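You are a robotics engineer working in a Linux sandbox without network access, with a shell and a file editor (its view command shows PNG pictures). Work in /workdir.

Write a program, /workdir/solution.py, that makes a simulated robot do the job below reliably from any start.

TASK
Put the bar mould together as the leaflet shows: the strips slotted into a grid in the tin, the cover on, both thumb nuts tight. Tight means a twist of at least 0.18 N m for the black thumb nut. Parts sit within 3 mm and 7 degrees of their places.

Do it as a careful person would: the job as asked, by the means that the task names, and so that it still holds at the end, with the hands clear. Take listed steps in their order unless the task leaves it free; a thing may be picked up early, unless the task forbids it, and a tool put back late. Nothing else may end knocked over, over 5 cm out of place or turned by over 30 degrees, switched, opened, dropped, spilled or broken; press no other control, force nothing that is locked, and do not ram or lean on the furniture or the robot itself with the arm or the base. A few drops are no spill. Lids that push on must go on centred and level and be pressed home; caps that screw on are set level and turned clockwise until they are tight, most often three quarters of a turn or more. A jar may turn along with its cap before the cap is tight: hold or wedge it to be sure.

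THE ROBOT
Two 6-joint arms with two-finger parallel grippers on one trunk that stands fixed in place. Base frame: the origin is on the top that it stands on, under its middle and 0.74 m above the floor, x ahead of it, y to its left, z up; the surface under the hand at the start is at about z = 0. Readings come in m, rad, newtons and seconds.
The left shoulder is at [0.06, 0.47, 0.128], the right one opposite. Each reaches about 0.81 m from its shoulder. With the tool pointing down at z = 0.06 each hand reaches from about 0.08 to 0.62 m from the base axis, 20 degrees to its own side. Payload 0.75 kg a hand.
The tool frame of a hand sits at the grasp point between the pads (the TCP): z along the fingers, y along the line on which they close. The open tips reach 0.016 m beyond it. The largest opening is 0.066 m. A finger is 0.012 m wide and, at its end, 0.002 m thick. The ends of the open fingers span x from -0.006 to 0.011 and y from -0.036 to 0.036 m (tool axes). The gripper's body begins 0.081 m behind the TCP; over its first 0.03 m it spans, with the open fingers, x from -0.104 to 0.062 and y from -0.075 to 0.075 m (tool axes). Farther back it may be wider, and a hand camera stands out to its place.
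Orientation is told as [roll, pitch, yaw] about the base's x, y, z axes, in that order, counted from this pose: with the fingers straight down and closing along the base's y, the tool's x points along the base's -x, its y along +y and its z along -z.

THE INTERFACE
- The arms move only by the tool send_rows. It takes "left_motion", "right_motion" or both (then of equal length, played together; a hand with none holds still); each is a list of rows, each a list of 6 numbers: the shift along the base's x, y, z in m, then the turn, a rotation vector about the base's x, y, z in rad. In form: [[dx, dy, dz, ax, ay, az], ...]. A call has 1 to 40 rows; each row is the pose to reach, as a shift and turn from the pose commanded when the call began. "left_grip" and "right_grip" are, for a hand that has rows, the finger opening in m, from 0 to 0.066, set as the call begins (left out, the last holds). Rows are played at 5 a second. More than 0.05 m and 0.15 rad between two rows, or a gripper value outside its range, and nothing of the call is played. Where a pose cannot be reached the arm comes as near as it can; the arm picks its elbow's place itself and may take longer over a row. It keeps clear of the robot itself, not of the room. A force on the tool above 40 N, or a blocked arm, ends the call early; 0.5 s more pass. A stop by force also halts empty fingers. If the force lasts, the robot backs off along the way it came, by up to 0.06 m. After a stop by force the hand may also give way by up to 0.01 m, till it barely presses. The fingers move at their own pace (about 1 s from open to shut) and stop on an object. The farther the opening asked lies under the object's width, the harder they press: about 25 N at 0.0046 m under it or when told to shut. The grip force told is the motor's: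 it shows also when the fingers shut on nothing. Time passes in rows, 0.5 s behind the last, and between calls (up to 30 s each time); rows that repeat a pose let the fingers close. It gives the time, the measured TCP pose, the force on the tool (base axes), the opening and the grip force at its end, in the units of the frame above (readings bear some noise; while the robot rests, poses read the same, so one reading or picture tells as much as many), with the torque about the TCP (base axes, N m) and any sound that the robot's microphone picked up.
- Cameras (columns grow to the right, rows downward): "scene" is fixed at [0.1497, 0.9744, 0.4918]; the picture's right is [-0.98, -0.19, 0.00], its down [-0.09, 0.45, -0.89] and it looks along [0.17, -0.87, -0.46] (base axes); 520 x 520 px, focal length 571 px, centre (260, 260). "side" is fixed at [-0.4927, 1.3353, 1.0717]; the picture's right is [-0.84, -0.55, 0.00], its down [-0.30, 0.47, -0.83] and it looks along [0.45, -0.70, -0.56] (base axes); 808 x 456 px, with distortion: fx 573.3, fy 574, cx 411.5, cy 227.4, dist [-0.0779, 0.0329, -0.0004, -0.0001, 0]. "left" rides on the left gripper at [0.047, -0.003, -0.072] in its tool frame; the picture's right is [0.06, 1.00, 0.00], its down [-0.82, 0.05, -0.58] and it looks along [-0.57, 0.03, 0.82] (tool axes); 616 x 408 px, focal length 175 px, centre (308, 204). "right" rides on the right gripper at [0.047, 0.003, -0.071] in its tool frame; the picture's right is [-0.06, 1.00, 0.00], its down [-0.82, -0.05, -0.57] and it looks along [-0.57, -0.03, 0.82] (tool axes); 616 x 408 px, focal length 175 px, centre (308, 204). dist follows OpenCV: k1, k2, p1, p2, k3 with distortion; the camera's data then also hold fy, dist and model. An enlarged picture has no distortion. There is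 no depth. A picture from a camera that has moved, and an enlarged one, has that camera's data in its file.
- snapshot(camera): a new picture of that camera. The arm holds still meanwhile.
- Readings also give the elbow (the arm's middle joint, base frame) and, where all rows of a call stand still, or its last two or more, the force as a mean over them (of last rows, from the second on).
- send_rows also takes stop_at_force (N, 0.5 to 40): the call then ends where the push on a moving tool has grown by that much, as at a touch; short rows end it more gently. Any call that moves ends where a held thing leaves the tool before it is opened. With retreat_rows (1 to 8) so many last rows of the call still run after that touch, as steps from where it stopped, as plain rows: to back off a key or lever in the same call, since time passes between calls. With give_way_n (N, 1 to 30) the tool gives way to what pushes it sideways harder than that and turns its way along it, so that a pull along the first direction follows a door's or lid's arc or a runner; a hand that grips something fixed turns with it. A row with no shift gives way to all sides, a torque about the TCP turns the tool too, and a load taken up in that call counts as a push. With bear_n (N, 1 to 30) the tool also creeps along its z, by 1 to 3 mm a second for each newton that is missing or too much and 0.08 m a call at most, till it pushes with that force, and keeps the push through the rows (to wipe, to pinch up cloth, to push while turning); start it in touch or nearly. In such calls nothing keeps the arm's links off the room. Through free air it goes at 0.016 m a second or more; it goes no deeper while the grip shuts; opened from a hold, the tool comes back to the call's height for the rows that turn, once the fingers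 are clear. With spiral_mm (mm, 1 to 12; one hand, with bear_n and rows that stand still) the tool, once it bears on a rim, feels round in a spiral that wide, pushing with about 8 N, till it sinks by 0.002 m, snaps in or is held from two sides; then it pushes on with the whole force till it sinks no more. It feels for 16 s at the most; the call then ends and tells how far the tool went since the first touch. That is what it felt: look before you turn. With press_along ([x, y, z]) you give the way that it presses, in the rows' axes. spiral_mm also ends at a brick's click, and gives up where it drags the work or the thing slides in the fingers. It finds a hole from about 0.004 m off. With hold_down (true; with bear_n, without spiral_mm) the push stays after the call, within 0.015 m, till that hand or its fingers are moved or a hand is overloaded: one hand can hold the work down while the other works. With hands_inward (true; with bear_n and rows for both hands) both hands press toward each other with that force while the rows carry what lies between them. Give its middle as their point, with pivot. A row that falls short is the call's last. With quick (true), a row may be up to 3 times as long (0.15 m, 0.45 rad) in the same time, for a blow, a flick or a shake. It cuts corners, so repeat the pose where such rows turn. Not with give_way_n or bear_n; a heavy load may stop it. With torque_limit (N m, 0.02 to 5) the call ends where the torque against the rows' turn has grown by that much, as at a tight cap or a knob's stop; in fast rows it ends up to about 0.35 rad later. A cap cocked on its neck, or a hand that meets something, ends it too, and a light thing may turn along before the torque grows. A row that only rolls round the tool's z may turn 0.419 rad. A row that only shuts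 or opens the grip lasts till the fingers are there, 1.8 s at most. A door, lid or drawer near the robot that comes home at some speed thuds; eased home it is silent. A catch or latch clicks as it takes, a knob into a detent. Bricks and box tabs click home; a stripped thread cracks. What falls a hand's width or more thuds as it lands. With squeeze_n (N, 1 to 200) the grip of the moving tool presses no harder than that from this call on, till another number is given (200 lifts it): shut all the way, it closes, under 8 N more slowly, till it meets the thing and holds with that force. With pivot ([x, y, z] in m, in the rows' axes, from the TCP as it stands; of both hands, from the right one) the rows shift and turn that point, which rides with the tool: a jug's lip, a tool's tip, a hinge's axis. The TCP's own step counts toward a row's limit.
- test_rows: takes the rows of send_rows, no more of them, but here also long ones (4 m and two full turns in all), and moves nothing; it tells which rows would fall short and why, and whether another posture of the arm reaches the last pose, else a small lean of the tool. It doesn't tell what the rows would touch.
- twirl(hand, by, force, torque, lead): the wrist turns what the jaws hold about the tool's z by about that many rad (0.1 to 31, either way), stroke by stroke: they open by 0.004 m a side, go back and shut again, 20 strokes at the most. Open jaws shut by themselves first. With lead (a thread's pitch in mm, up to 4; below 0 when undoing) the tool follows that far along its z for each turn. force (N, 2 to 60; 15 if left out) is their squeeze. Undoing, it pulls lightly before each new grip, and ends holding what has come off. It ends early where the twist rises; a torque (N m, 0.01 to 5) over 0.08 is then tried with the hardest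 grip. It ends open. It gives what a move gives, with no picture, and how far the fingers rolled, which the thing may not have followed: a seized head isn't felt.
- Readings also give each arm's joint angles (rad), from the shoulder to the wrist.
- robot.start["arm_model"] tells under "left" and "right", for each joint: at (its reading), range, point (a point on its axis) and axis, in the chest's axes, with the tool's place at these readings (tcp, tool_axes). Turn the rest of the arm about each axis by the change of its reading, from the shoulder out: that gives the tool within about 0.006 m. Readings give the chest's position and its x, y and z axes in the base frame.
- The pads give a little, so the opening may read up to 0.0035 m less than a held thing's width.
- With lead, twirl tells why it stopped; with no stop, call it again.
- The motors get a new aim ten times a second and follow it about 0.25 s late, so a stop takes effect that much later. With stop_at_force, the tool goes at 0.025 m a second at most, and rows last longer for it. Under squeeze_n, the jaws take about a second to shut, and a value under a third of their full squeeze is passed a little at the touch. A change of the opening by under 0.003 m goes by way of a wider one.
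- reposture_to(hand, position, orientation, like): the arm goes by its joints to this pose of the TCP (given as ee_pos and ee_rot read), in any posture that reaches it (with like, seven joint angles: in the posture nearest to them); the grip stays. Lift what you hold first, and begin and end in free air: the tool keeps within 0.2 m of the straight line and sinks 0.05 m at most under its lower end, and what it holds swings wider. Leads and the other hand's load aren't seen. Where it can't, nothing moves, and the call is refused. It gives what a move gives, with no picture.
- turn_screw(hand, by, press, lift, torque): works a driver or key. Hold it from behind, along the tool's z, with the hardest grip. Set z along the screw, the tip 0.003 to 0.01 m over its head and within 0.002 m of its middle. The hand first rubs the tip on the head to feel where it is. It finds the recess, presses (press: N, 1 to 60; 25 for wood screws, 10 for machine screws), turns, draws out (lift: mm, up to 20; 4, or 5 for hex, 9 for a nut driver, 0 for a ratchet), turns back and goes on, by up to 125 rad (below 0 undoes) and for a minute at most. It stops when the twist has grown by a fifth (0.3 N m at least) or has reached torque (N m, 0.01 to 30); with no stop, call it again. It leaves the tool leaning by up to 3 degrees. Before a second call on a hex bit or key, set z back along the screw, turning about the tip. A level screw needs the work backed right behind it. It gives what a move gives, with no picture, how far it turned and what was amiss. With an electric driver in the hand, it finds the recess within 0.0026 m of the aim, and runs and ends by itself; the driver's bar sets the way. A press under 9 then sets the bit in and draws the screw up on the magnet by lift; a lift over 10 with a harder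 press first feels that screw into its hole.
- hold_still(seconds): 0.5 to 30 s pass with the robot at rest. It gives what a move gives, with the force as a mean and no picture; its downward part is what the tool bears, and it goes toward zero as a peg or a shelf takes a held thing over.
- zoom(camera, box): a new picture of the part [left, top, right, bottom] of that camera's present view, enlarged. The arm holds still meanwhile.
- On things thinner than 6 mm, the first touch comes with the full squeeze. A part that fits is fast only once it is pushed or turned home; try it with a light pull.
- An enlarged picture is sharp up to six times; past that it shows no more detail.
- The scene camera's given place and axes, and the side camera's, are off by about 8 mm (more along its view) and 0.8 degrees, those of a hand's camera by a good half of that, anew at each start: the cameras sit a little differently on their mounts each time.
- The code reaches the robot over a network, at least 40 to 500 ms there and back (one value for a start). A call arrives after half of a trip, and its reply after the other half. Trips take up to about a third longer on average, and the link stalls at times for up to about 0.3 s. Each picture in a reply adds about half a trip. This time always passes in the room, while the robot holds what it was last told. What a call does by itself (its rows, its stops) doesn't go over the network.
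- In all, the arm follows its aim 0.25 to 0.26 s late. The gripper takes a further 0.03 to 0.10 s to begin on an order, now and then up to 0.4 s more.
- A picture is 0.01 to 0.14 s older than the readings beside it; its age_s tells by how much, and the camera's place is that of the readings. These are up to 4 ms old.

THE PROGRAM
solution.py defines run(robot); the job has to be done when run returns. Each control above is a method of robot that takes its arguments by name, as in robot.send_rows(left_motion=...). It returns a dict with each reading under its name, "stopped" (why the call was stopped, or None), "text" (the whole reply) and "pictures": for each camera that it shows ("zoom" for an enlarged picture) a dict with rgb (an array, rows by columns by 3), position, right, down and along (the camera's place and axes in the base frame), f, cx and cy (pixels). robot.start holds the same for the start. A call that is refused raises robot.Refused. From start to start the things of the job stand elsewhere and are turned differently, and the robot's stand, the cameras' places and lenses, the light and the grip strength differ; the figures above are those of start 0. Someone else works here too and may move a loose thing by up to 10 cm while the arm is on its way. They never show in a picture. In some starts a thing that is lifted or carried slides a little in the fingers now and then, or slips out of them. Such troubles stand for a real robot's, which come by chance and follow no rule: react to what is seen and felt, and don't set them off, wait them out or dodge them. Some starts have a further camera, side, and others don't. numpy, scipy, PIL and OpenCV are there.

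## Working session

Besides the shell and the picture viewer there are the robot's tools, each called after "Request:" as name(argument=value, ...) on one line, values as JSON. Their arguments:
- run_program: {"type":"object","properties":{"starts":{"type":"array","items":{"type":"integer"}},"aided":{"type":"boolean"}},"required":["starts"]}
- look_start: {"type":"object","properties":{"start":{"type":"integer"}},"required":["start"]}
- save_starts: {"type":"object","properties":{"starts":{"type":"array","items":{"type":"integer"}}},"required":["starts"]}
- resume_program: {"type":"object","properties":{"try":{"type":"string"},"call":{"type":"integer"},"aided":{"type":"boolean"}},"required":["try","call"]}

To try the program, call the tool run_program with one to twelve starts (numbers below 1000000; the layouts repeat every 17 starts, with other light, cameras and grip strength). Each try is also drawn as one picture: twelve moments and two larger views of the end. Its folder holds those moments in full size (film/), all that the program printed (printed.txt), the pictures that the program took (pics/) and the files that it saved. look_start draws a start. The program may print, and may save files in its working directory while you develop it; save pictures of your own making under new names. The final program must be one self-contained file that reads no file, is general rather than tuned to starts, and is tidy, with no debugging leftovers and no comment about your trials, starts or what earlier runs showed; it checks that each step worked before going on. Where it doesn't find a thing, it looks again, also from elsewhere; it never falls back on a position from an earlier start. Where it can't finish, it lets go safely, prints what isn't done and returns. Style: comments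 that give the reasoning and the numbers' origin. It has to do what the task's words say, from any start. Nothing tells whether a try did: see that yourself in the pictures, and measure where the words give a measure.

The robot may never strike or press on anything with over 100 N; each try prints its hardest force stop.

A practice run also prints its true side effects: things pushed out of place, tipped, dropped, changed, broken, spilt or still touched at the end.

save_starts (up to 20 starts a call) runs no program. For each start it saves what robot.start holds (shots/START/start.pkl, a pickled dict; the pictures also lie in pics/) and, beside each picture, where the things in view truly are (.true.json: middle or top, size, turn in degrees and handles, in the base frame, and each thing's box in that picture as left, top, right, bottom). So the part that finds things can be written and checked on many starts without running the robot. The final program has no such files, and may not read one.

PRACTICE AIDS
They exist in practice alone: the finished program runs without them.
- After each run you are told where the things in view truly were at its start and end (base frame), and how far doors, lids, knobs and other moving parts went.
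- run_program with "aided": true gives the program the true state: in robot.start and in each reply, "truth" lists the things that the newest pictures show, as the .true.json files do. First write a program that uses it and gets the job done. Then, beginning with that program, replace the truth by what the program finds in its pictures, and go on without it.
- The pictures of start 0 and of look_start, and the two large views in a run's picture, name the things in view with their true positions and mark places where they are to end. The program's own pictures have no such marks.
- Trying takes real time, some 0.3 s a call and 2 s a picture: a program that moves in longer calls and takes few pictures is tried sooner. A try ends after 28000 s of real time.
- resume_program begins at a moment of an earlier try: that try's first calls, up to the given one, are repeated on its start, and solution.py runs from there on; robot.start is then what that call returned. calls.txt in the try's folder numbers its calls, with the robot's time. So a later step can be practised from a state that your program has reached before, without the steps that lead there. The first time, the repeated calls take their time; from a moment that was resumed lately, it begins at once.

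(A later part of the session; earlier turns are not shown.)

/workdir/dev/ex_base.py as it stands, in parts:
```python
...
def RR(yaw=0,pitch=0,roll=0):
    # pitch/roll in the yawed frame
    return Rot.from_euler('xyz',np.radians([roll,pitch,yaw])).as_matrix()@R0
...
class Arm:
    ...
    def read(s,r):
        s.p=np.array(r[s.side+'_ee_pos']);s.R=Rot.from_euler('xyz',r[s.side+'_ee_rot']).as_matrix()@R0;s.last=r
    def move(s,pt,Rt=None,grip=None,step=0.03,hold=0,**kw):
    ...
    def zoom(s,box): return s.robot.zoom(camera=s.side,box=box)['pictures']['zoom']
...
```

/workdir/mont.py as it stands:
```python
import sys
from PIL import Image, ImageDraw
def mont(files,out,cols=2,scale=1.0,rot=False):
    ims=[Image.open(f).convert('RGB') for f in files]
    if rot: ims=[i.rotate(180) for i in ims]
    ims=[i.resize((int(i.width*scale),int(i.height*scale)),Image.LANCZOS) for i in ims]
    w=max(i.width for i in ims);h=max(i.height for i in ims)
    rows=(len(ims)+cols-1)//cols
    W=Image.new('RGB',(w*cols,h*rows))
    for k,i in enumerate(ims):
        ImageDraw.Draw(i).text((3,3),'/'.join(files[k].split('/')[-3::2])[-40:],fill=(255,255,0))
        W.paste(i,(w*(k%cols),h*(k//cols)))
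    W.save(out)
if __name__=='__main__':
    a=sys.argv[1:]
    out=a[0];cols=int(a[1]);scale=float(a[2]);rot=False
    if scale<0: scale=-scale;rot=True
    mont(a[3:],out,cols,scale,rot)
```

View /workdir/tmp/a.png

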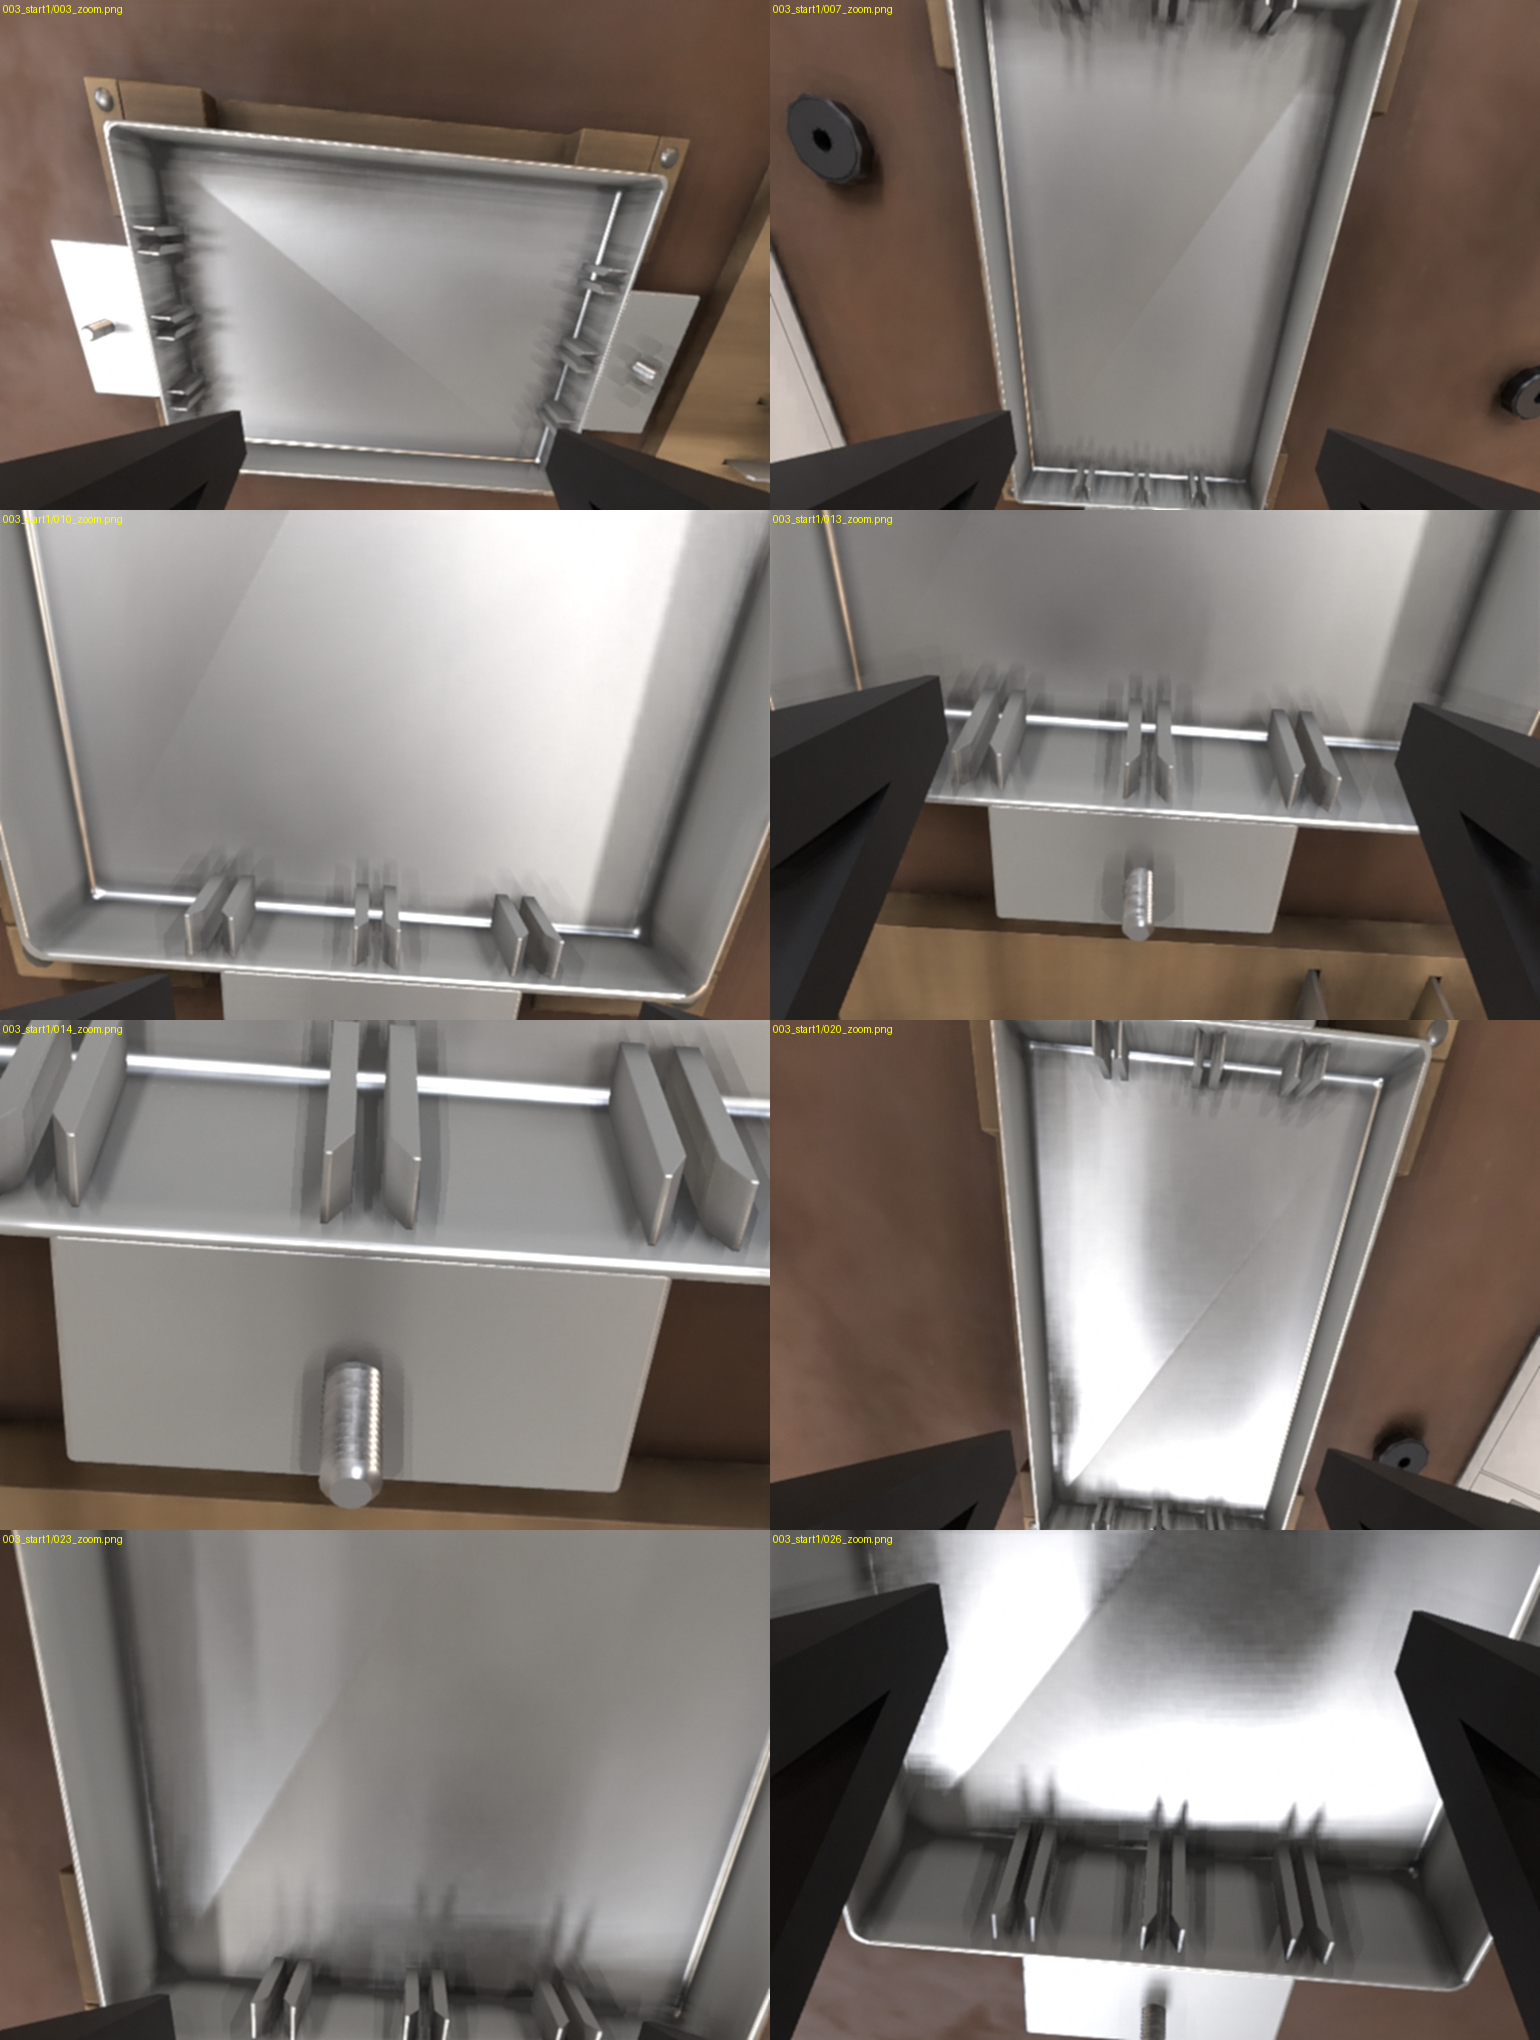

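```bash
cd /workdir; P=runs/003_start1/pics; python3 mont.py tmp/a.png 2 1.25 $P/030_left.png $P/031_zoom.png $P/034_left.png $P/035_zoom.png $P/036_zoom.png $P/039_zoom.png $P/052_zoom.png $P/058_right.png
```

```text
(no output)
```

View /workdir/tmp/a.png

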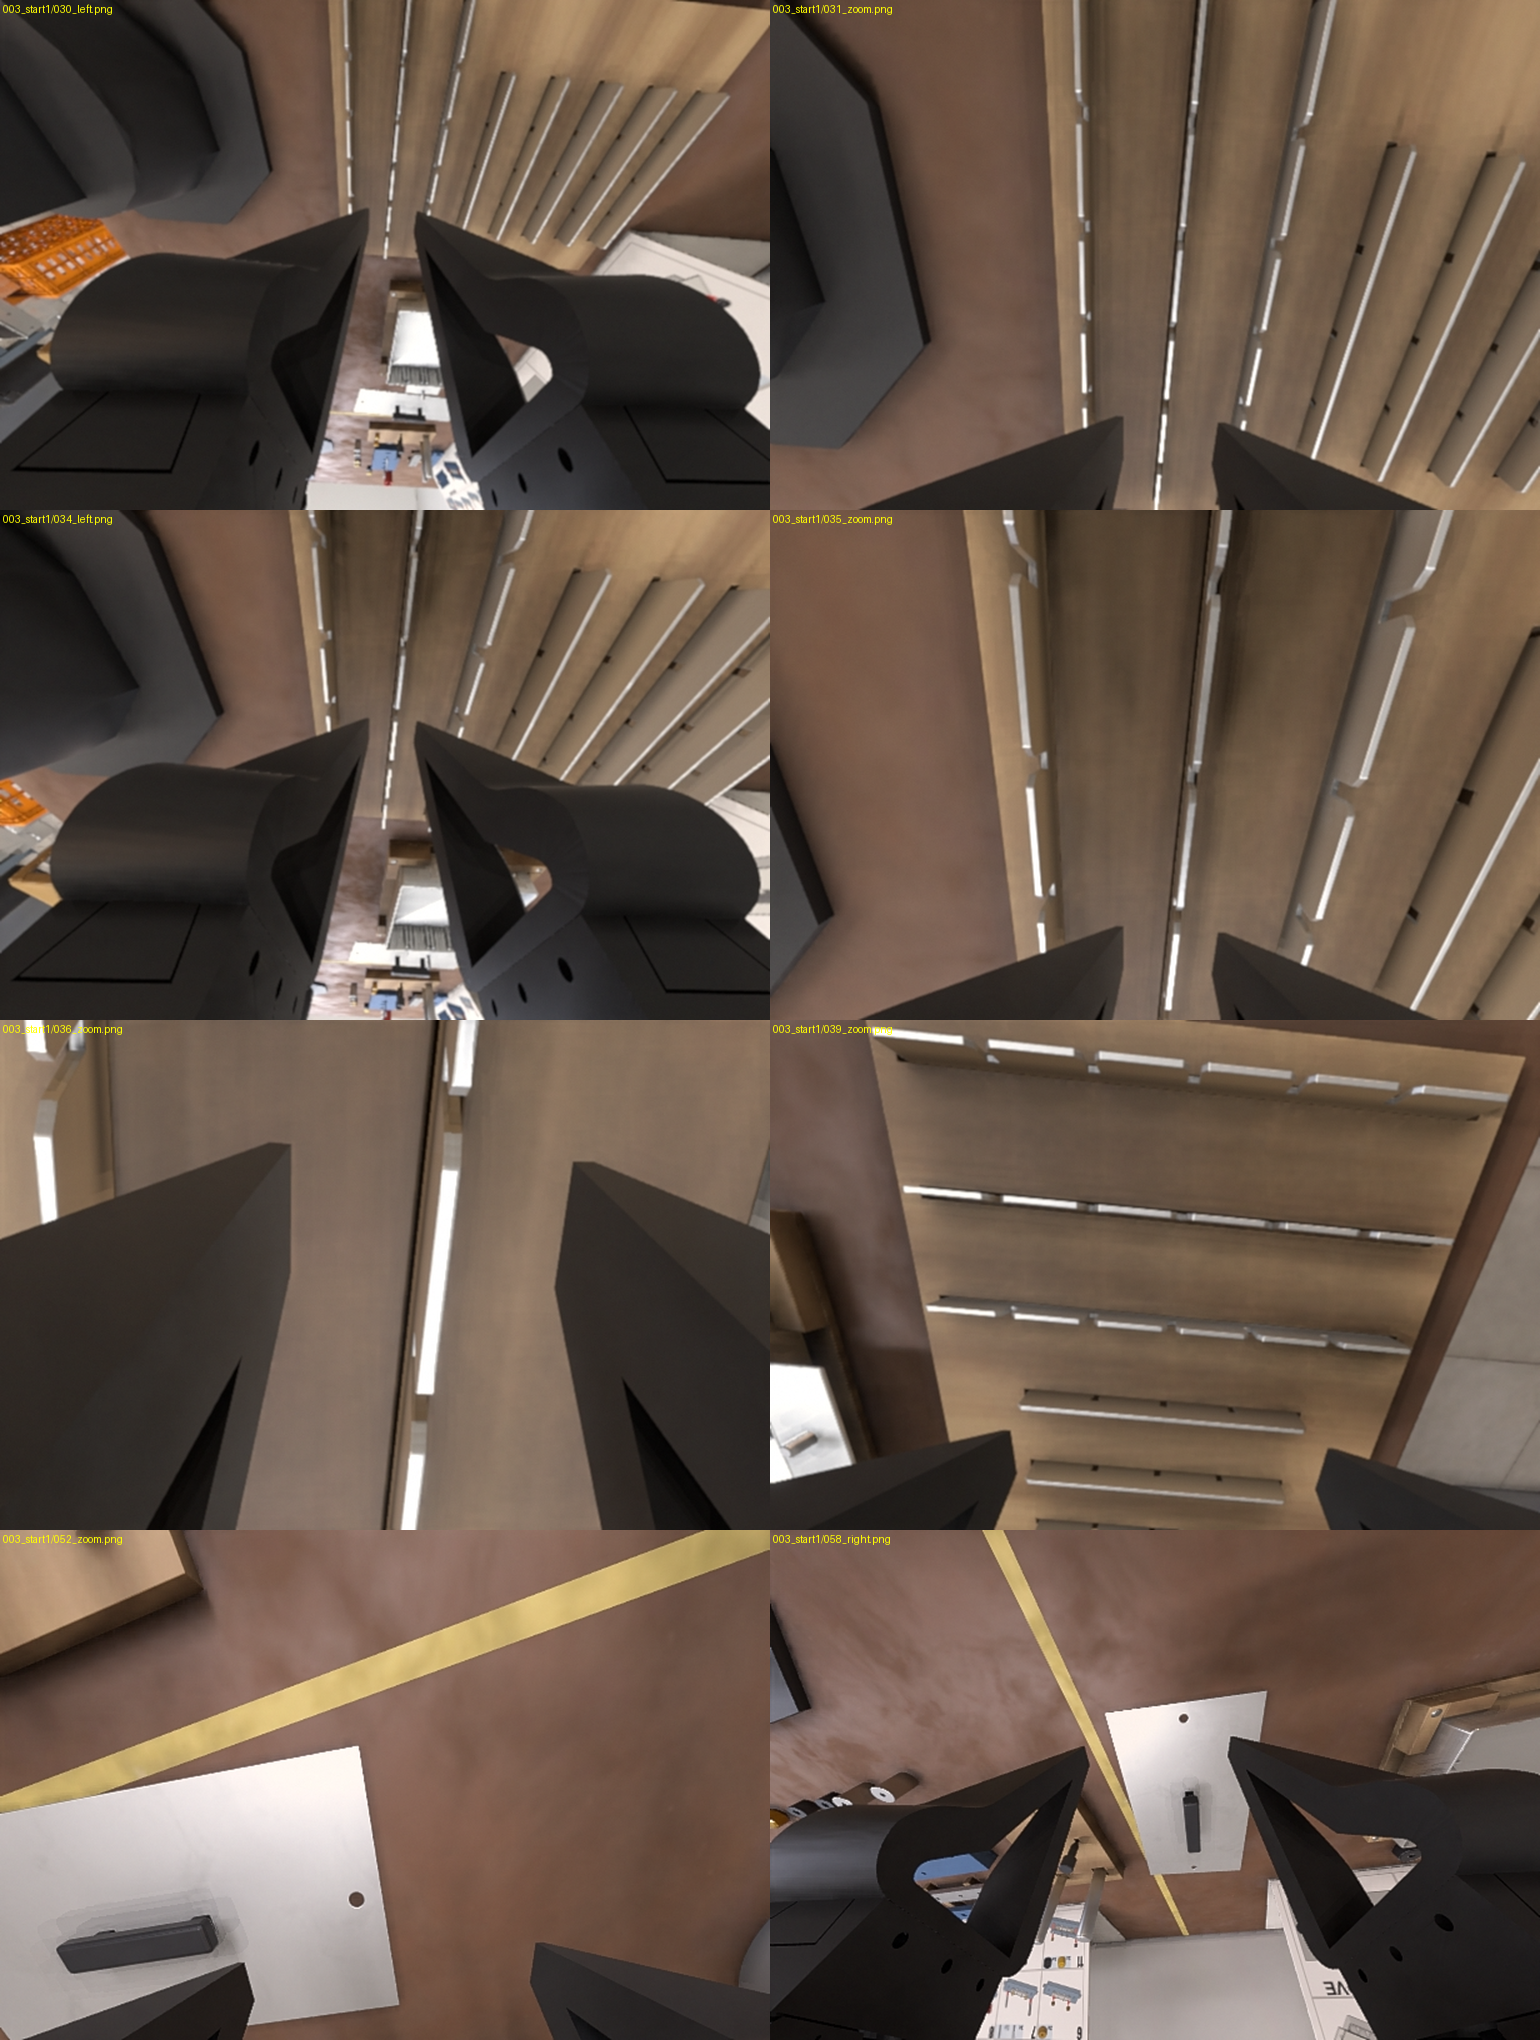

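```bash
cd /workdir; cat > dev/kin0.py <<'EOF'
import numpy as np, pickle
from scipy.spatial.transform import Rotation as Rot
np.set_printoptions(precision=4,suppress=True,linewidth=170)
R0=np.diag([-1.,1.,-1.])
class Kin:
    def __init__(s,start,side):
        m=start['arm_model'][side]; s.idx=[0,1,3,4,5,6]
        ch=np.array([0,0,round(start['chest position'][2],3)])
        s.q0=np.array(m['at'])[s.idx]; s.P=np.array(m['point'])[s.idx]+ch; A=np.array(m['axis'])[s.idx]; s.A=A/np.linalg.norm(A,axis=1)[:,None]
        s.t=np.array(m['tcp'])+ch; u,_,v=np.linalg.svd(np.array(m['tool_axes']).T); s.R=u@v
    def fk(s,q,jac=False):
        R=np.eye(3);t=np.zeros(3);ax=[];pt=[]
        for i in range(6):
            a=R@s.A[i];p=R@s.P[i]+t;ax.append(a);pt.append(p)
            Q=Rot.from_rotvec(a*(q[i]-s.q0[i])).as_matrix()
            R=Q@R;t=Q@(t-p)+p
        p=R@s.t+t;R=R@s.R
        if jac: return p,R,np.array([np.r_[np.cross(a,p-c),a] for a,c in zip(ax,pt)]).T
        return p,R
    def ik(s,p,R,q):
        q=np.array(q,float)
        for _ in range(30):
            a,B,J=s.fk(q,True);e=np.r_[p-a,Rot.from_matrix(R@B.T).as_rotvec()]
            q+=np.linalg.solve(J.T@J+1e-8*np.eye(6),J.T@e)
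            if abs(e).max()<1e-7:break
        return q
def rd(r,side):
    return np.array(r[side+'_ee_pos']),Rot.from_euler('xyz',r[side+'_ee_rot']).as_matrix()@R0,np.array(r[side+'_joint angles'])[[0,1,3,4,5,6]]
EOF
cat > tmp/t.py <<'EOF'
import sys; sys.path.insert(0,'dev')
from kin0 import *
L=pickle.load(open('runs/003_start1/log.pkl','rb'))
st=L[0][2]
for side in('left','right'):
    K=Kin(st,side); cp,cR,q=rd(st,side); qp=q
    print(K.fk(np.zeros(6)))
    for n,kw,r in L:
        if n=='send_rows' and side+'_motion' in kw:
            row=np.array(kw[side+'_motion'][-1]);cp=cp+row[:3];cR=Rot.from_rotvec(row[3:]).as_matrix()@cR
            p,R,q=rd(r,side);a,B=K.fk(q)
            qm=K.ik(p,R,q);qc=K.ik(cp,cR,q)
            print(((a-p)*1000).round(1),(Rot.from_matrix(B@R.T).as_rotvec()*1000).round(1),'q-qc',((qm-qc)*1000).round(1),'dq',(q-qp).round(2));qp=q
EOF
python3 tmp/t.py
```

```text
(array([0.1196, 0.47  , 0.9277]), array([[ 1.    ,  0.0009, -0.0007],
       [-0.0009,  1.    , -0.    ],
       [ 0.0007,  0.    ,  1.    ]]))
[ 0.2 -0.1  0.6] [-2.6 -2.  -2. ] q-qc [-0.5 -8.8 19.2  1.   3.8  5.4] dq [ 0.23  0.42  0.11 -0.   -0.53  0.24]
[0.3 0.1 0.2] [ 1.  -1.5  0.8] q-qc [  3.8   0.9   8.7 -12.8  12.    7.8] dq [ 0.01  0.01 -0.01 -0.02  0.01  1.58]
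[-0.2  0.   0.2] [-0.5  0.3 -0.1] q-qc [ 12.6  16.4  -3.4 -15.3  12.9  20.1] dq [-0.17 -0.1   0.39  0.   -0.28 -0.17]
[-0.8  0.1 -0.6] [ 1.3  1.9 -0.6] q-qc [  8.4  -6.3   0.3 -14.7  11.7  16.3] dq [ 0.04  0.05  0.    0.   -0.07  0.04]
[ 0.  -0.1  0.1] [-0.2  0.5 -1.6] q-qc [ -0.9 -11.8  25.3  -2.9 -10.8   8.5] dq [ 0.13  0.04 -0.37  0.01  0.33 -1.44]
[0.2 0.2 0.2] [ 0.6 -0.8 -0. ] q-qc [-4.2 -1.  10.6 11.6  5.6  3.1] dq [-0.    0.01 -0.01  0.01  0.02 -1.57]
[ 0.1  0.3 -0.2] [ 0.4  0.3 -0. ] q-qc [-1.7 -8.6 24.5 10.6  4.4 -6.3] dq [ 0.13  0.25 -0.14  0.   -0.1   0.12]
[-0.2  0.  -0.1] [1.1 0.7 0.5] q-qc [-1.7 19.3  1.  10.9  9.4 -4. ] dq [-0.09 -0.08  0.26  0.   -0.17 -0.08]
[ 0.1 -0.1  0.1] [ 0.4 -0.1  0.8] q-qc [-1.5 19.  18.7 10.  -1.9 -3.9] dq [-0.04 -0.14 -0.11 -0.    0.26 -0.04]
[-0.2 -0.3  0.1] [-0.3 -1.7 -0.8] q-qc [ -9.4   9.1 -13.3  10.7  21.4 -12.3] dq [-0.66 -0.66  0.74  0.   -0.1  -0.67]
[-0.1  0.2 -0.2] [ 2.5  1.2 -1.1] q-qc [-11.6  -9.9 -10.7  13.7  29.7 -19. ] dq [-0.    0.11  0.19  0.   -0.31 -0.  ]
[-0.1 -0.1  0.2] [ 0.6  0.2 -3.4] q-qc [ -6.9 -11.   15.5   7.6  -0.   -5. ] dq [-0.01  0.05 -0.32 -0.    0.26  1.56]
[ 0.2  0.5 -0.1] [1.2 1.2 0.1] q-qc [-189.7 -205.6  302.1   -3.6  -87.3  230.2] dq [ 0.96  0.45 -0.53 -0.01  0.09  0.34]
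[0.2 0.2 0.1] [0.1 0.2 1.6] q-qc [-102.2 -172.   264.9    1.7  -95.3   71.2] dq [ 0.09  0.11  0.15  0.   -0.27 -0.16]
[-0.4  0.5  0.1] [ 0.8 -0.7  0.5] q-qc [-212.1  -36.8   64.7   -1.4   -7.7  -53. ] dq [-0.77 -0.46  0.14 -0.    0.35  0.26]
(array([ 0.1193, -0.47  ,  0.9278]), array([[ 1.    , -0.0007, -0.0009],
       [ 0.0007,  1.    , -0.    ],
       [ 0.0009,  0.    ,  1.    ]]))
[ 0.   0.  -0.1] [0.6 0.5 0.6] q-qc [ -7.   11.3 -29.8  16.4  26.9  -3.6] dq [-0.51 -1.    1.36  0.02 -0.36 -1.2 ]
[ 0.   0.1 -0.2] [-1.1 -0.6  0.3] q-qc [-14.6 -13.3   0.7  25.2  26.4 -18.2] dq [ 0.5   0.33 -0.08  0.01 -0.24 -0.1 ]
[ 0.1  0.1 -0.1] [-0.5 -0.7  1.2] q-qc [-14.4 -19.7  -6.8  25.1  26.8 -24.2] dq [ 0.    0.06  0.14  0.   -0.22 -0.01]
[-0.1 -0.1 -0.1] [ 0.6 -0.9  1.5] q-qc [ 1.8 -2.4 11.9 -7.2  6.6  0.9] dq [ 0.02 -0.02 -0.04 -0.03  0.07  1.6 ]
[ 0.1  0.1 -0.1] [-0.6 -1.4 -0.2] q-qc [ 1.6  6.9  7.7 -6.2  3.6 -1.2] dq [ 0.   -0.04 -0.21  0.    0.25  0.  ]
```

```bash
cd /workdir; cat >> dev/ex_base.py <<'EOF'
def settle(A,p,R,n=4,**kw):
    p=np.array(p,float)
    A.move(p+(A.cp-A.p)*0,R,**kw)
    for i in range(n):
        e=p-A.p; rv=Rot.from_matrix(R@A.R.T).as_rotvec()
        if np.linalg.norm(e)<0.001 and np.linalg.norm(rv)<0.005: break
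        A.move(A.cp+e,Rot.from_rotvec(rv).as_matrix()@A.cR)
def tr(r,name):
    print('   truth',[(t['centre'],t['yaw'],t['tilt'],t['foot_top_z']) for t in r.get('truth',[]) if name in t['name']])
EOF
cat > dev/ex2.py <<'EOF'
def job(robot,L,Rr):
    P=np.array([0.367,0.185,0.10]);R=RR(-90)
    L.move(P+[0,0,0.1],R);L.move(P,R,step=0.01)
    for ax in range(3):
        for k in [1,2,3,4,5,6,7,8,7,6,5,4,3,2,1,0,-1,-2,-3,-4,-3,-2,-1,0]:
            L.move(P+np.eye(3)[ax]*k*0.0015,R)
    for k in range(3): L.read(robot.hold_still(seconds=3)); print(L.p)
    # strips
    Rr.move([0.3,-0.3,0.25],RR(90))
    Rr.move([0.3,-0.02,0.10],RR(90,25))
    for x,name in((0.277,'long'),(0.385,'short')):
        L.move([x,0.45,0.15],R,grip=0.02)
        L.move([x,0.45,0.07],R); settle(L,[x,0.45,0.040],R,step=0.01)
        tr(robot.snapshot(camera='left'),name); L.zoom([154,0,462,204])
        L.move(L.cp,R,grip=0.0,hold=3); L.move(L.cp,L.cR)
        tr(robot.snapshot(camera='left'),name); L.zoom([154,0,462,204])
        c0=L.cp.copy();cR=L.cR
        L.move(L.cp+[0,0,0.06],step=0.008)
        tr(robot.snapshot(camera='left'),name); L.zoom([154,0,462,204]); L.zoom([257,0,359,68]); L.zoom([257,60,359,128]); L.zoom([257,120,359,188])
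        L.move([0.3,0.2,0.13],RR(0))
        tr(robot.snapshot(camera='right'),name); Rr.zoom([205,60,411,196]); 
        robot.zoom(camera='scene',box=[150,130,320,300])
        L.move([0.3,0.17,0.10],RR(0))
        tr(robot.snapshot(camera='right'),name); Rr.zoom([180,60,436,230]); 
        L.move(c0+[0,0,0.06],cR); L.move(c0+[0,0,0.02],cR,step=0.01); L.move(c0+[0,0,0.0],cR,step=0.004,stop_at_force=10)
        L.move(L.cp,grip=0.02,hold=2)
        L.move(L.cp+[0,0,0.1]); tr(robot.snapshot(camera='left'),name)
EOF
cat dev/ex_base.py dev/ex2.py > solution.py
```

```text
(no output)
```

Request:
run_program(starts=[0], aided=true)

```text
start 0: the program ran to its end; ended at 141 s after 140 calls; force stops 0; side effects: none; picture: runs/004_start0/film.png
truly, at the start (base frame, m): long slotted strip middle [0.241, 0.45, 0.019], turned -90.0 degrees; long slotted strip middle [0.277, 0.45, 0.019], turned -90.0 degrees; long slotted strip middle [0.313, 0.45, 0.019], turned -90.0 degrees; short slotted strip middle [0.349, 0.45, 0.019], turned -90.0 degrees; short slotted strip middle [0.385, 0.45, 0.019], turned -90.0 degrees; short slotted strip middle [0.421, 0.45, 0.019], turned -90.0 degrees; short slotted strip middle [0.457, 0.45, 0.019], turned -90.0 degrees; short slotted strip middle [0.493, 0.45, 0.019], turned -90.0 degrees; bar mould cover middle [0.232, -0.113, 0.016], turned 164.0 degrees; black thumb nut middle [0.21, 0.03, 0.008], turned 109.0 degrees; black thumb nut middle [0.487, 0.105, 0.008], turned 39.0 degrees; silver stripper bar middle [0.452, -0.545, 0.016], turned -90.0 degrees; thin guide pillar middle [0.437, -0.32, 0.054], turned -90.0 degrees; dark punch middle [0.367, -0.32, 0.032], turned -90.0 degrees; blue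 punch plate middle [0.512, -0.545, 0.017], turned -90.0 degrees; round die middle [0.247, -0.47, 0.014], turned -90.0 degrees
truly, at the end (base frame, m): long slotted strip middle [0.241, 0.45, 0.019], turned -90.0 degrees; long slotted strip middle [0.276, 0.45, 0.019], turned -90.0 degrees; long slotted strip middle [0.313, 0.45, 0.019], turned -90.0 degrees; short slotted strip middle [0.349, 0.45, 0.019], turned -90.0 degrees; short slotted strip middle [0.386, 0.449, 0.019], turned -90.0 degrees; short slotted strip middle [0.421, 0.45, 0.019], turned -90.0 degrees; short slotted strip middle [0.457, 0.45, 0.019], turned -90.0 degrees; short slotted strip middle [0.493, 0.45, 0.019], turned -90.0 degrees; bar mould cover middle [0.169, -0.055, 0.016], turned 164.0 degrees; black thumb nut middle [0.21, 0.03, 0.008], turned 109.0 degrees; black thumb nut middle [0.487, 0.105, 0.008], turned 39.0 degrees; bar mould tin middle [0.367, 0.185, 0.032], turned -90.0 degrees; brass stop pin middle [0.302, -0.26, 0.019], turned -90.0 degrees; dark punch middle [0.367, -0.26, 0.032], turned -90.0 degrees; thick guide pillar middle [0.437, -0.26, 0.054], turned -90.0 degrees; dark punch middle [0.367, -0.32, 0.032], turned -90.0 degrees
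2] [-0.4   0.57  0.39] F [-6.6, 0.8, 4.3] w 0.0015 24.6 None
left cmd [0.3864 0.4495 0.0272] err [-1.8  0.5 12.2] [-0.4   0.57  0.39] F [-6.3, 1.0, 4.7] w 0.0015 24.9 None
   truth [([0.349, 0.45, 0.019], -90.0, 0, [0.004, 0.034]), ([0.385, 0.45, 0.019], -90.0, 1, [0.004, 0.034]), ([0.421, 0.45, 0.019], -90.0, 0, [0.004, 0.034]), ([0.457, 0.45, 0.019], -90.0, 0, [0.004, 0.034]), ([0.493, 0.45, 0.019], -90.0, 0, [0.004, 0.034])]
left cmd [0.3864 0.4495 0.0872] err [-4.1  0.4  1.9] [-0.41  2.29  0.27] F [0.2, 0.0, -5.1] w 0.0015 25.0 None
   truth [([0.349, 0.45, 0.019], -90.0, 0, [0.004, 0.034]), ([0.383, 0.451, 0.069], -90.0, 1, [0.054, 0.084]), ([0.421, 0.45, 0.019], -90.0, 0, [0.004, 0.034]), ([0.457, 0.45, 0.019], -90.0, 0, [0.004, 0.034]), ([0.493, 0.45, 0.019], -90.0, 0, [0.004, 0.034])]
left cmd [0.3  0.2  0.13] err [-1.7  3.8  7.4] [ 0.23 -0.   -0.29] F [-5.3, 6.5, -2.7] w 0.0015 24.7 None
   truth [([0.349, 0.45, 0.019], -90.0, 0, [0.004, 0.034]), ([0.301, 0.199, 0.116], 0.0, 4, [0.097, 0.136]), ([0.421, 0.45, 0.019], -90.0, 0, [0.004, 0.034]), ([0.457, 0.45, 0.019], -90.0, 0, [0.004, 0.034]), ([0.493, 0.45, 0.019], -90.0, 0, [0.004, 0.034])]
left cmd [0.3  0.17 0.1 ] err [-0.6  5.6 10.8] [0.52 0.   0.52] F [-4.6, 9.3, 2.2] w 0.0015 24.1 None
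   truth [([0.349, 0.45, 0.019], -90.0, 0, [0.004, 0.034]), ([0.301, 0.171, 0.09], 0.0, 4, [0.071, 0.11]), ([0.421, 0.45, 0.019], -90.0, 0, [0.004, 0.034]), ([0.457, 0.45, 0.019], -90.0, 0, [0.004, 0.034]), ([0.493, 0.45, 0.019], -90.0, 0, [0.004, 0.034])]
left cmd [0.3864 0.4495 0.0872] err [-4.5 -1.4  9.5] [-0.81  1.2   0.32] F [-7.1, 0.2, -2.0] w 0.0015 25.1 None
left cmd [0.3864 0.4495 0.0472] err [-0.3 -0.9 13.8] [-0.8   0.57  0.21] F [0.0, 0.0, 3.4] w 0.0015 24.7 None
left cmd [0.3864 0.4495 0.0272] err [-1.  -0.1 22.1] [-0.8   0.57  0.21] F [0.8, -0.2, -0.9] w 0.0015 24.9 stopped in row 6 (left hand): the force on the tool changed by as much as was asked; the commanded pose now lies on the row's line, as far along as the tool got
left cmd [0.3864 0.4495 0.0272] err [-1.7  0.2 22.5] [-0.69  0.69  0.21] F [2.2, 0.5, 0.0] w 0.0202 0.0 None
left cmd [0.3864 0.4495 0.1272] err [-3.4  0.5 14.4] [-0.69  2.18  0.09] F [-0.5, -0.1, -5.6] w 0.0202 0.0 None
   truth [([0.349, 0.45, 0.019], -90.0, 0, [0.004, 0.034]), ([0.386, 0.449, 0.019], -90.0, 3, [0.004, 0.034]), ([0.421, 0.45, 0.019], -90.0, 0, [0.004, 0.034]), ([0.457, 0.45, 0.019], -90.0, 0, [0.004, 0.034]), ([0.493, 0.45, 0.019], -90.0, 0, [0.004, 0.034])]
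```

```bash
cd /workdir; ls runs/004*/pics | grep -v json | tr '\n' ' '; tail -n +75 runs/004*/printed.txt | cut -c1-250
```

```text
000_left.png 000_right.png 000_scene.png 000_side.png 102_left.png 103_zoom.png 107_left.png 108_zoom.png 110_left.png 111_zoom.png 112_zoom.png 113_zoom.png 114_zoom.png 117_right.png 118_zoom.png 119_zoom.png 121_right.png 122_zoom.png 129_left.png 135_left.png 136_zoom.png 140_left.png 141_zoom.png 143_left.png 144_zoom.png 145_zoom.png 146_zoom.png 147_zoom.png 150_right.png 151_zoom.png 152_zoom.png 154_right.png 155_zoom.png 162_left.png [0.3653 0.1869 0.0948]
[0.3652 0.187  0.0954]
[0.3652 0.187  0.0956]
right cmd [ 0.3  -0.3   0.25] err [ 1.7 -1.4 -2.8] [ 0.23  1.32 -0.5 ] F [-1.8, -1.6, -5.8] w 0.0663 0.1 None
right cmd [ 0.3  -0.02  0.1 ] err [-1.5 -0.6 -2. ] [ 0.19  0.57 -0.08] F [-5.3, -12.9, -1.2] w 0.0663 0.0 None
left cmd [0.277 0.45  0.15 ] err [ 0.5 -1.1  2.7] [-0.69  0.8   0.1 ] F [7.3, -1.1, 1.8] w 0.0196 0.0 None
left cmd [0.277 0.45  0.07 ] err [-0.5 -0.2  4.8] [-0.63  0.57  0.1 ] F [1.6, 0.3, 4.4] w 0.0196 0.1 None
left cmd [0.277 0.45  0.04 ] err [ 0.2 -0.5  4. ] [-0.63  0.46  0.1 ] F [1.2, 0.7, 3.8] w 0.0196 0.1 None
left cmd [0.2768 0.4505 0.036 ] err [0.5 0.2 3.7] [-0.92  0.63  0.2 ] F [0.9, 0.0, 3.1] w 0.0196 0.1 None
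left cmd [0.2765 0.4498 0.0363] err [-0.1  0.5  2.6] [-1.03  0.86  0.19] F [3.1, 0.5, 3.0] w 0.0196 0.1 None
left cmd [0.2771 0.4495 0.0374] err [-0.6  0.2  1.4] [-1.14  1.03  0.01] F [3.1, 0.8, -0.3] w 0.0196 0.0 None
left cmd [0.2776 0.4498 0.0386] err [-1.7  0.3  0.1] [-0.92  1.14 -0.  ] F [5.6, 0.2, -2.8] w 0.0196 0.0 None
   truth [([0.241, 0.45, 0.019], -90.0, 0, [0.004, 0.034]), ([0.277, 0.45, 0.019], -90.0, 0, [0.004, 0.034]), ([0.313, 0.45, 0.019], -90.0, 0, [0.004, 0.034])]
left cmd [0.2776 0.4498 0.0386] err [-2.1  0.1  1. ] [-0.63  0.57  0.1 ] F [-3.6, 0.8, 0.0] w 0.0016 24.9 None
left cmd [0.2776 0.4498 0.0386] err [-2.1  0.1  1.1] [-0.63  0.57  0.21] F [-2.9, -0.5, 0.6] w 0.0016 26.0 None
   truth [([0.241, 0.45, 0.019], -90.0, 0, [0.004, 0.034]), ([0.276, 0.45, 0.02], -90.0, 1, [0.004, 0.035]), ([0.313, 0.45, 0.019], -90.0, 0, [0.004, 0.034])]
left cmd [0.2776 0.4498 0.0986] err [-4.2  0.2 -3.7] [-0.57  1.83 -0.02] F [-0.4, 0.3, -6.3] w 0.0015 25.6 None
   truth [([0.241, 0.45, 0.019], -90.0, 0, [0.004, 0.034]), ([0.274, 0.451, 0.075], -90.0, 0, [0.06, 0.09]), ([0.313, 0.45, 0.019], -90.0, 0, [0.004, 0.034])]
left cmd [0.3  0.2  0.13] err [-2.3  3.5 -3. ] [ 0.4  -0.11  0.  ] F [-5.7, 4.9, -2.7] w 0.0015 24.7 None
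   truth [([0.241, 0.45, 0.019], -90.0, 0, [0.004, 0.034]), ([0.301, 0.2, 0.107], 0.0, 4, [0.085, 0.129]), ([0.313, 0.45, 0.019], -90.0, 0, [0.004, 0.034])]
left cmd [0.3  0.17 0.1 ] err [ 7.7 12.   3.1] [ 0.29 -0.57  1.61] F [-3.5, 13.8, 8.4] w 0.0015 24.8 None
   truth [([0.241, 0.45, 0.019], -90.0, 0, [0.004, 0.034]), ([0.311, 0.177, 0.083], 1.0, 5, [0.06, 0.106]), ([0.313, 0.45, 0.019], -90.0, 0, [0.004, 0.034])]
left cmd [0.2776 0.4498 0.0986] err [-0.2 -0.   1.3] [-0.69  0.92  0.1 ] F [7.0, -0.9, -0.4] w 0.0015 25.1 None
left cmd [0.2776 0.4498 0.0586] err [-1.4  0.1  4.1] [-0.69  0.57 -0.02] F [1.4, 0.2, 4.0] w 0.0015 24.9 None
left cmd [0.2776 0.4498 0.0386] err [-0.1 -0.3 10.2] [-0.63  0.4   0.1 ] F [2.6, -0.2, -1.9] w 0.0015 24.9 stopped in row 6 (left hand): the force on the tool changed by as much as was asked; the commanded pose now lies on the row's line, as far alon
left cmd [0.2776 0.4498 0.0386] err [-1.3 -0.2 10.1] [-0.57  0.8   0.1 ] F [-1.5, 0.6, -0.2] w 0.0204 0.1 None
left cmd [0.2776 0.4498 0.1386] err [-3.6  0.5  4.3] [-0.63  1.66 -0.08] F [1.4, -0.3, -4.5] w 0.0204 0.1 None
   truth [([0.241, 0.45, 0.019], -90.0, 0, [0.004, 0.034]), ([0.276, 0.45, 0.019], -90.0, 9, [0.004, 0.034]), ([0.313, 0.45, 0.019], -90.0, 0, [0.004, 0.034])]
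left cmd [0.385 0.45  0.15 ] err [-2.8 -0.3  8.1] [-0.69  1.2   0.1 ] F [-7.3, -0.1, -3.4] w 0.0204 0.1 None
left cmd [0.385 0.45  0.07 ] err [-1.1  0.3 11.9] [-0.69  0.69 -0.02] F [2.3, -0.3, 3.8] w 0.0204 0.0 None
left cmd [0.385 0.45  0.04 ] err [-1.4  0.5 12.8] [-0.69  0.69  0.1 ] F [1.8, -0.3, 3.2] w 0.0204 0.1 None
left cmd [0.3864 0.4495 0.0272] err [-1.   0.5 12.7] [-0.8  0.8  0.2] F [2.4, 0.1, 3.7] w 0.0204 0.0 None
   truth [([0.349, 0.45, 0.019], -90.0, 0, [0.004, 0.034]), ([0.385, 0.45, 0.019], -90.0, 0, [0.004, 0.034]), ([0.421, 0.45, 0.019], -90.0, 0, [0.004, 0.034]), ([0.457, 0.45, 0.019], -90.0, 0, [0.004, 0.034]), ([0.493, 0.45, 0.019], -90.0, 0, [0.004,
left cmd [0.3864 0.4495 0.0272] err [-1.8  0.5 12.2] [-0.4   0.57  0.39] F [-6.6, 0.8, 4.3] w 0.0015 24.6 None
left cmd [0.3864 0.4495 0.0272] err [-1.8  0.5 12.2] [-0.4   0.57  0.39] F [-6.3, 1.0, 4.7] w 0.0015 24.9 None
   truth [([0.349, 0.45, 0.019], -90.0, 0, [0.004, 0.034]), ([0.385, 0.45, 0.019], -90.0, 1, [0.004, 0.034]), ([0.421, 0.45, 0.019], -90.0, 0, [0.004, 0.034]), ([0.457, 0.45, 0.019], -90.0, 0, [0.004, 0.034]), ([0.493, 0.45, 0.019], -90.0, 0, [0.004,
left cmd [0.3864 0.4495 0.0872] err [-4.1  0.4  1.9] [-0.41  2.29  0.27] F [0.2, 0.0, -5.1] w 0.0015 25.0 None
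   truth [([0.349, 0.45, 0.019], -90.0, 0, [0.004, 0.034]), ([0.383, 0.451, 0.069], -90.0, 1, [0.054, 0.084]), ([0.421, 0.45, 0.019], -90.0, 0, [0.004, 0.034]), ([0.457, 0.45, 0.019], -90.0, 0, [0.004, 0.034]), ([0.493, 0.45, 0.019], -90.0, 0, [0.004
left cmd [0.3  0.2  0.13] err [-1.7  3.8  7.4] [ 0.23 -0.   -0.29] F [-5.3, 6.5, -2.7] w 0.0015 24.7 None
   truth [([0.349, 0.45, 0.019], -90.0, 0, [0.004, 0.034]), ([0.301, 0.199, 0.116], 0.0, 4, [0.097, 0.136]), ([0.421, 0.45, 0.019], -90.0, 0, [0.004, 0.034]), ([0.457, 0.45, 0.019], -90.0, 0, [0.004, 0.034]), ([0.493, 0.45, 0.019], -90.0, 0, [0.004, 
left cmd [0.3  0.17 0.1 ] err [-0.6  5.6 10.8] [0.52 0.   0.52] F [-4.6, 9.3, 2.2] w 0.0015 24.1 None
   truth [([0.349, 0.45, 0.019], -90.0, 0, [0.004, 0.034]), ([0.301, 0.171, 0.09], 0.0, 4, [0.071, 0.11]), ([0.421, 0.45, 0.019], -90.0, 0, [0.004, 0.034]), ([0.457, 0.45, 0.019], -90.0, 0, [0.004, 0.034]), ([0.493, 0.45, 0.019], -90.0, 0, [0.004, 0.
left cmd [0.3864 0.4495 0.0872] err [-4.5 -1.4  9.5] [-0.81  1.2   0.32] F [-7.1, 0.2, -2.0] w 0.0015 25.1 None
left cmd [0.3864 0.4495 0.0472] err [-0.3 -0.9 13.8] [-0.8   0.57  0.21] F [0.0, 0.0, 3.4] w 0.0015 24.7 None
left cmd [0.3864 0.4495 0.0272] err [-1.  -0.1 22.1] [-0.8   0.57  0.21] F [0.8, -0.2, -0.9] w 0.0015 24.9 stopped in row 6 (left hand): the force on the tool changed by as much as was asked; the commanded pose now lies on the row's line, as far alon
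left cmd [0.3864 0.4495 0.0272] err [-1.7  0.2 22.5] [-0.69  0.69  0.21] F [2.2, 0.5, 0.0] w 0.0202 0.0 None
left cmd [0.3864 0.4495 0.1272] err [-3.4  0.5 14.4] [-0.69  2.18  0.09] F [-0.5, -0.1, -5.6] w 0.0202 0.0 None
   truth [([0.349, 0.45, 0.019], -90.0, 0, [0.004, 0.034]), ([0.386, 0.449, 0.019], -90.0, 3, [0.004, 0.034]), ([0.421, 0.45, 0.019], -90.0, 0, [0.004, 0.034]), ([0.457, 0.45, 0.019], -90.0, 0, [0.004, 0.034]), ([0.493, 0.45, 0.019], -90.0, 0, [0.004
```

```bash
cd /workdir; P=runs/004_start0/pics; python3 mont.py tmp/a.png 2 1.25 $P/107_left.png $P/111_zoom.png $P/113_zoom.png $P/114_zoom.png $P/122_zoom.png $P/155_zoom.png $P/143_left.png $P/145_zoom.png
cat > tmp/t.py <<'EOF'
import sys; sys.path.insert(0,'dev')
from kin0 import *
import cv2
L=pickle.load(open('runs/004_start0/log.pkl','rb'))
st=L[0][2];side='left'
K=Kin(st,side); cp,cR,q=rd(st,side); qp=q
D=[]
for n,kw,r in L[:75]:
    if n=='send_rows' and side+'_motion' in kw:
        row=np.array(kw[side+'_motion'][-1]);cp=cp+row[:3];cR=Rot.from_rotvec(row[3:]).as_matrix()@cR
        p,R,q=rd(r,side)
        qm=K.ik(p,R,q);qc=K.ik(cp,cR,q)
        D.append(np.r_[cp,p,qc,qm])
D=np.array(D)[1:]
im=np.full((3*260,1500,3),255,np.uint8)
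for k in range(9):
    a,b=(D[:,k],D[:,3+k]) if k<3 else (D[:,6+k-3],D[:,12+k-3])
    m=a[0];sc=8000 if k<3 else 2500
    ox,oy=500*(k%3)+20,260*(k//3)+130
    for v,c in((a,(255,0,0)),(b,(0,0,255))):
        pts=np.c_[ox+np.arange(len(v))*6.3,oy-(v-m)*sc].astype(np.int32)
        cv2.polylines(im,[pts],False,c,1,cv2.LINE_AA)
        for x in pts: cv2.circle(im,tuple(map(int,x)),2,c,-1)
    cv2.putText(im,['x','y','z','q1','q2','q3','q4','q5','q6'][k],(ox,oy-100),0,0.7,(0,0,0))
    cv2.line(im,(ox-10,oy),(ox-10,oy-int(sc*(0.005 if k<3 else 0.01))),(0,0,0),2)
cv2.imwrite('tmp/b.png',im)
EOF
python3 tmp/t.py
```

```text
(no output)
```

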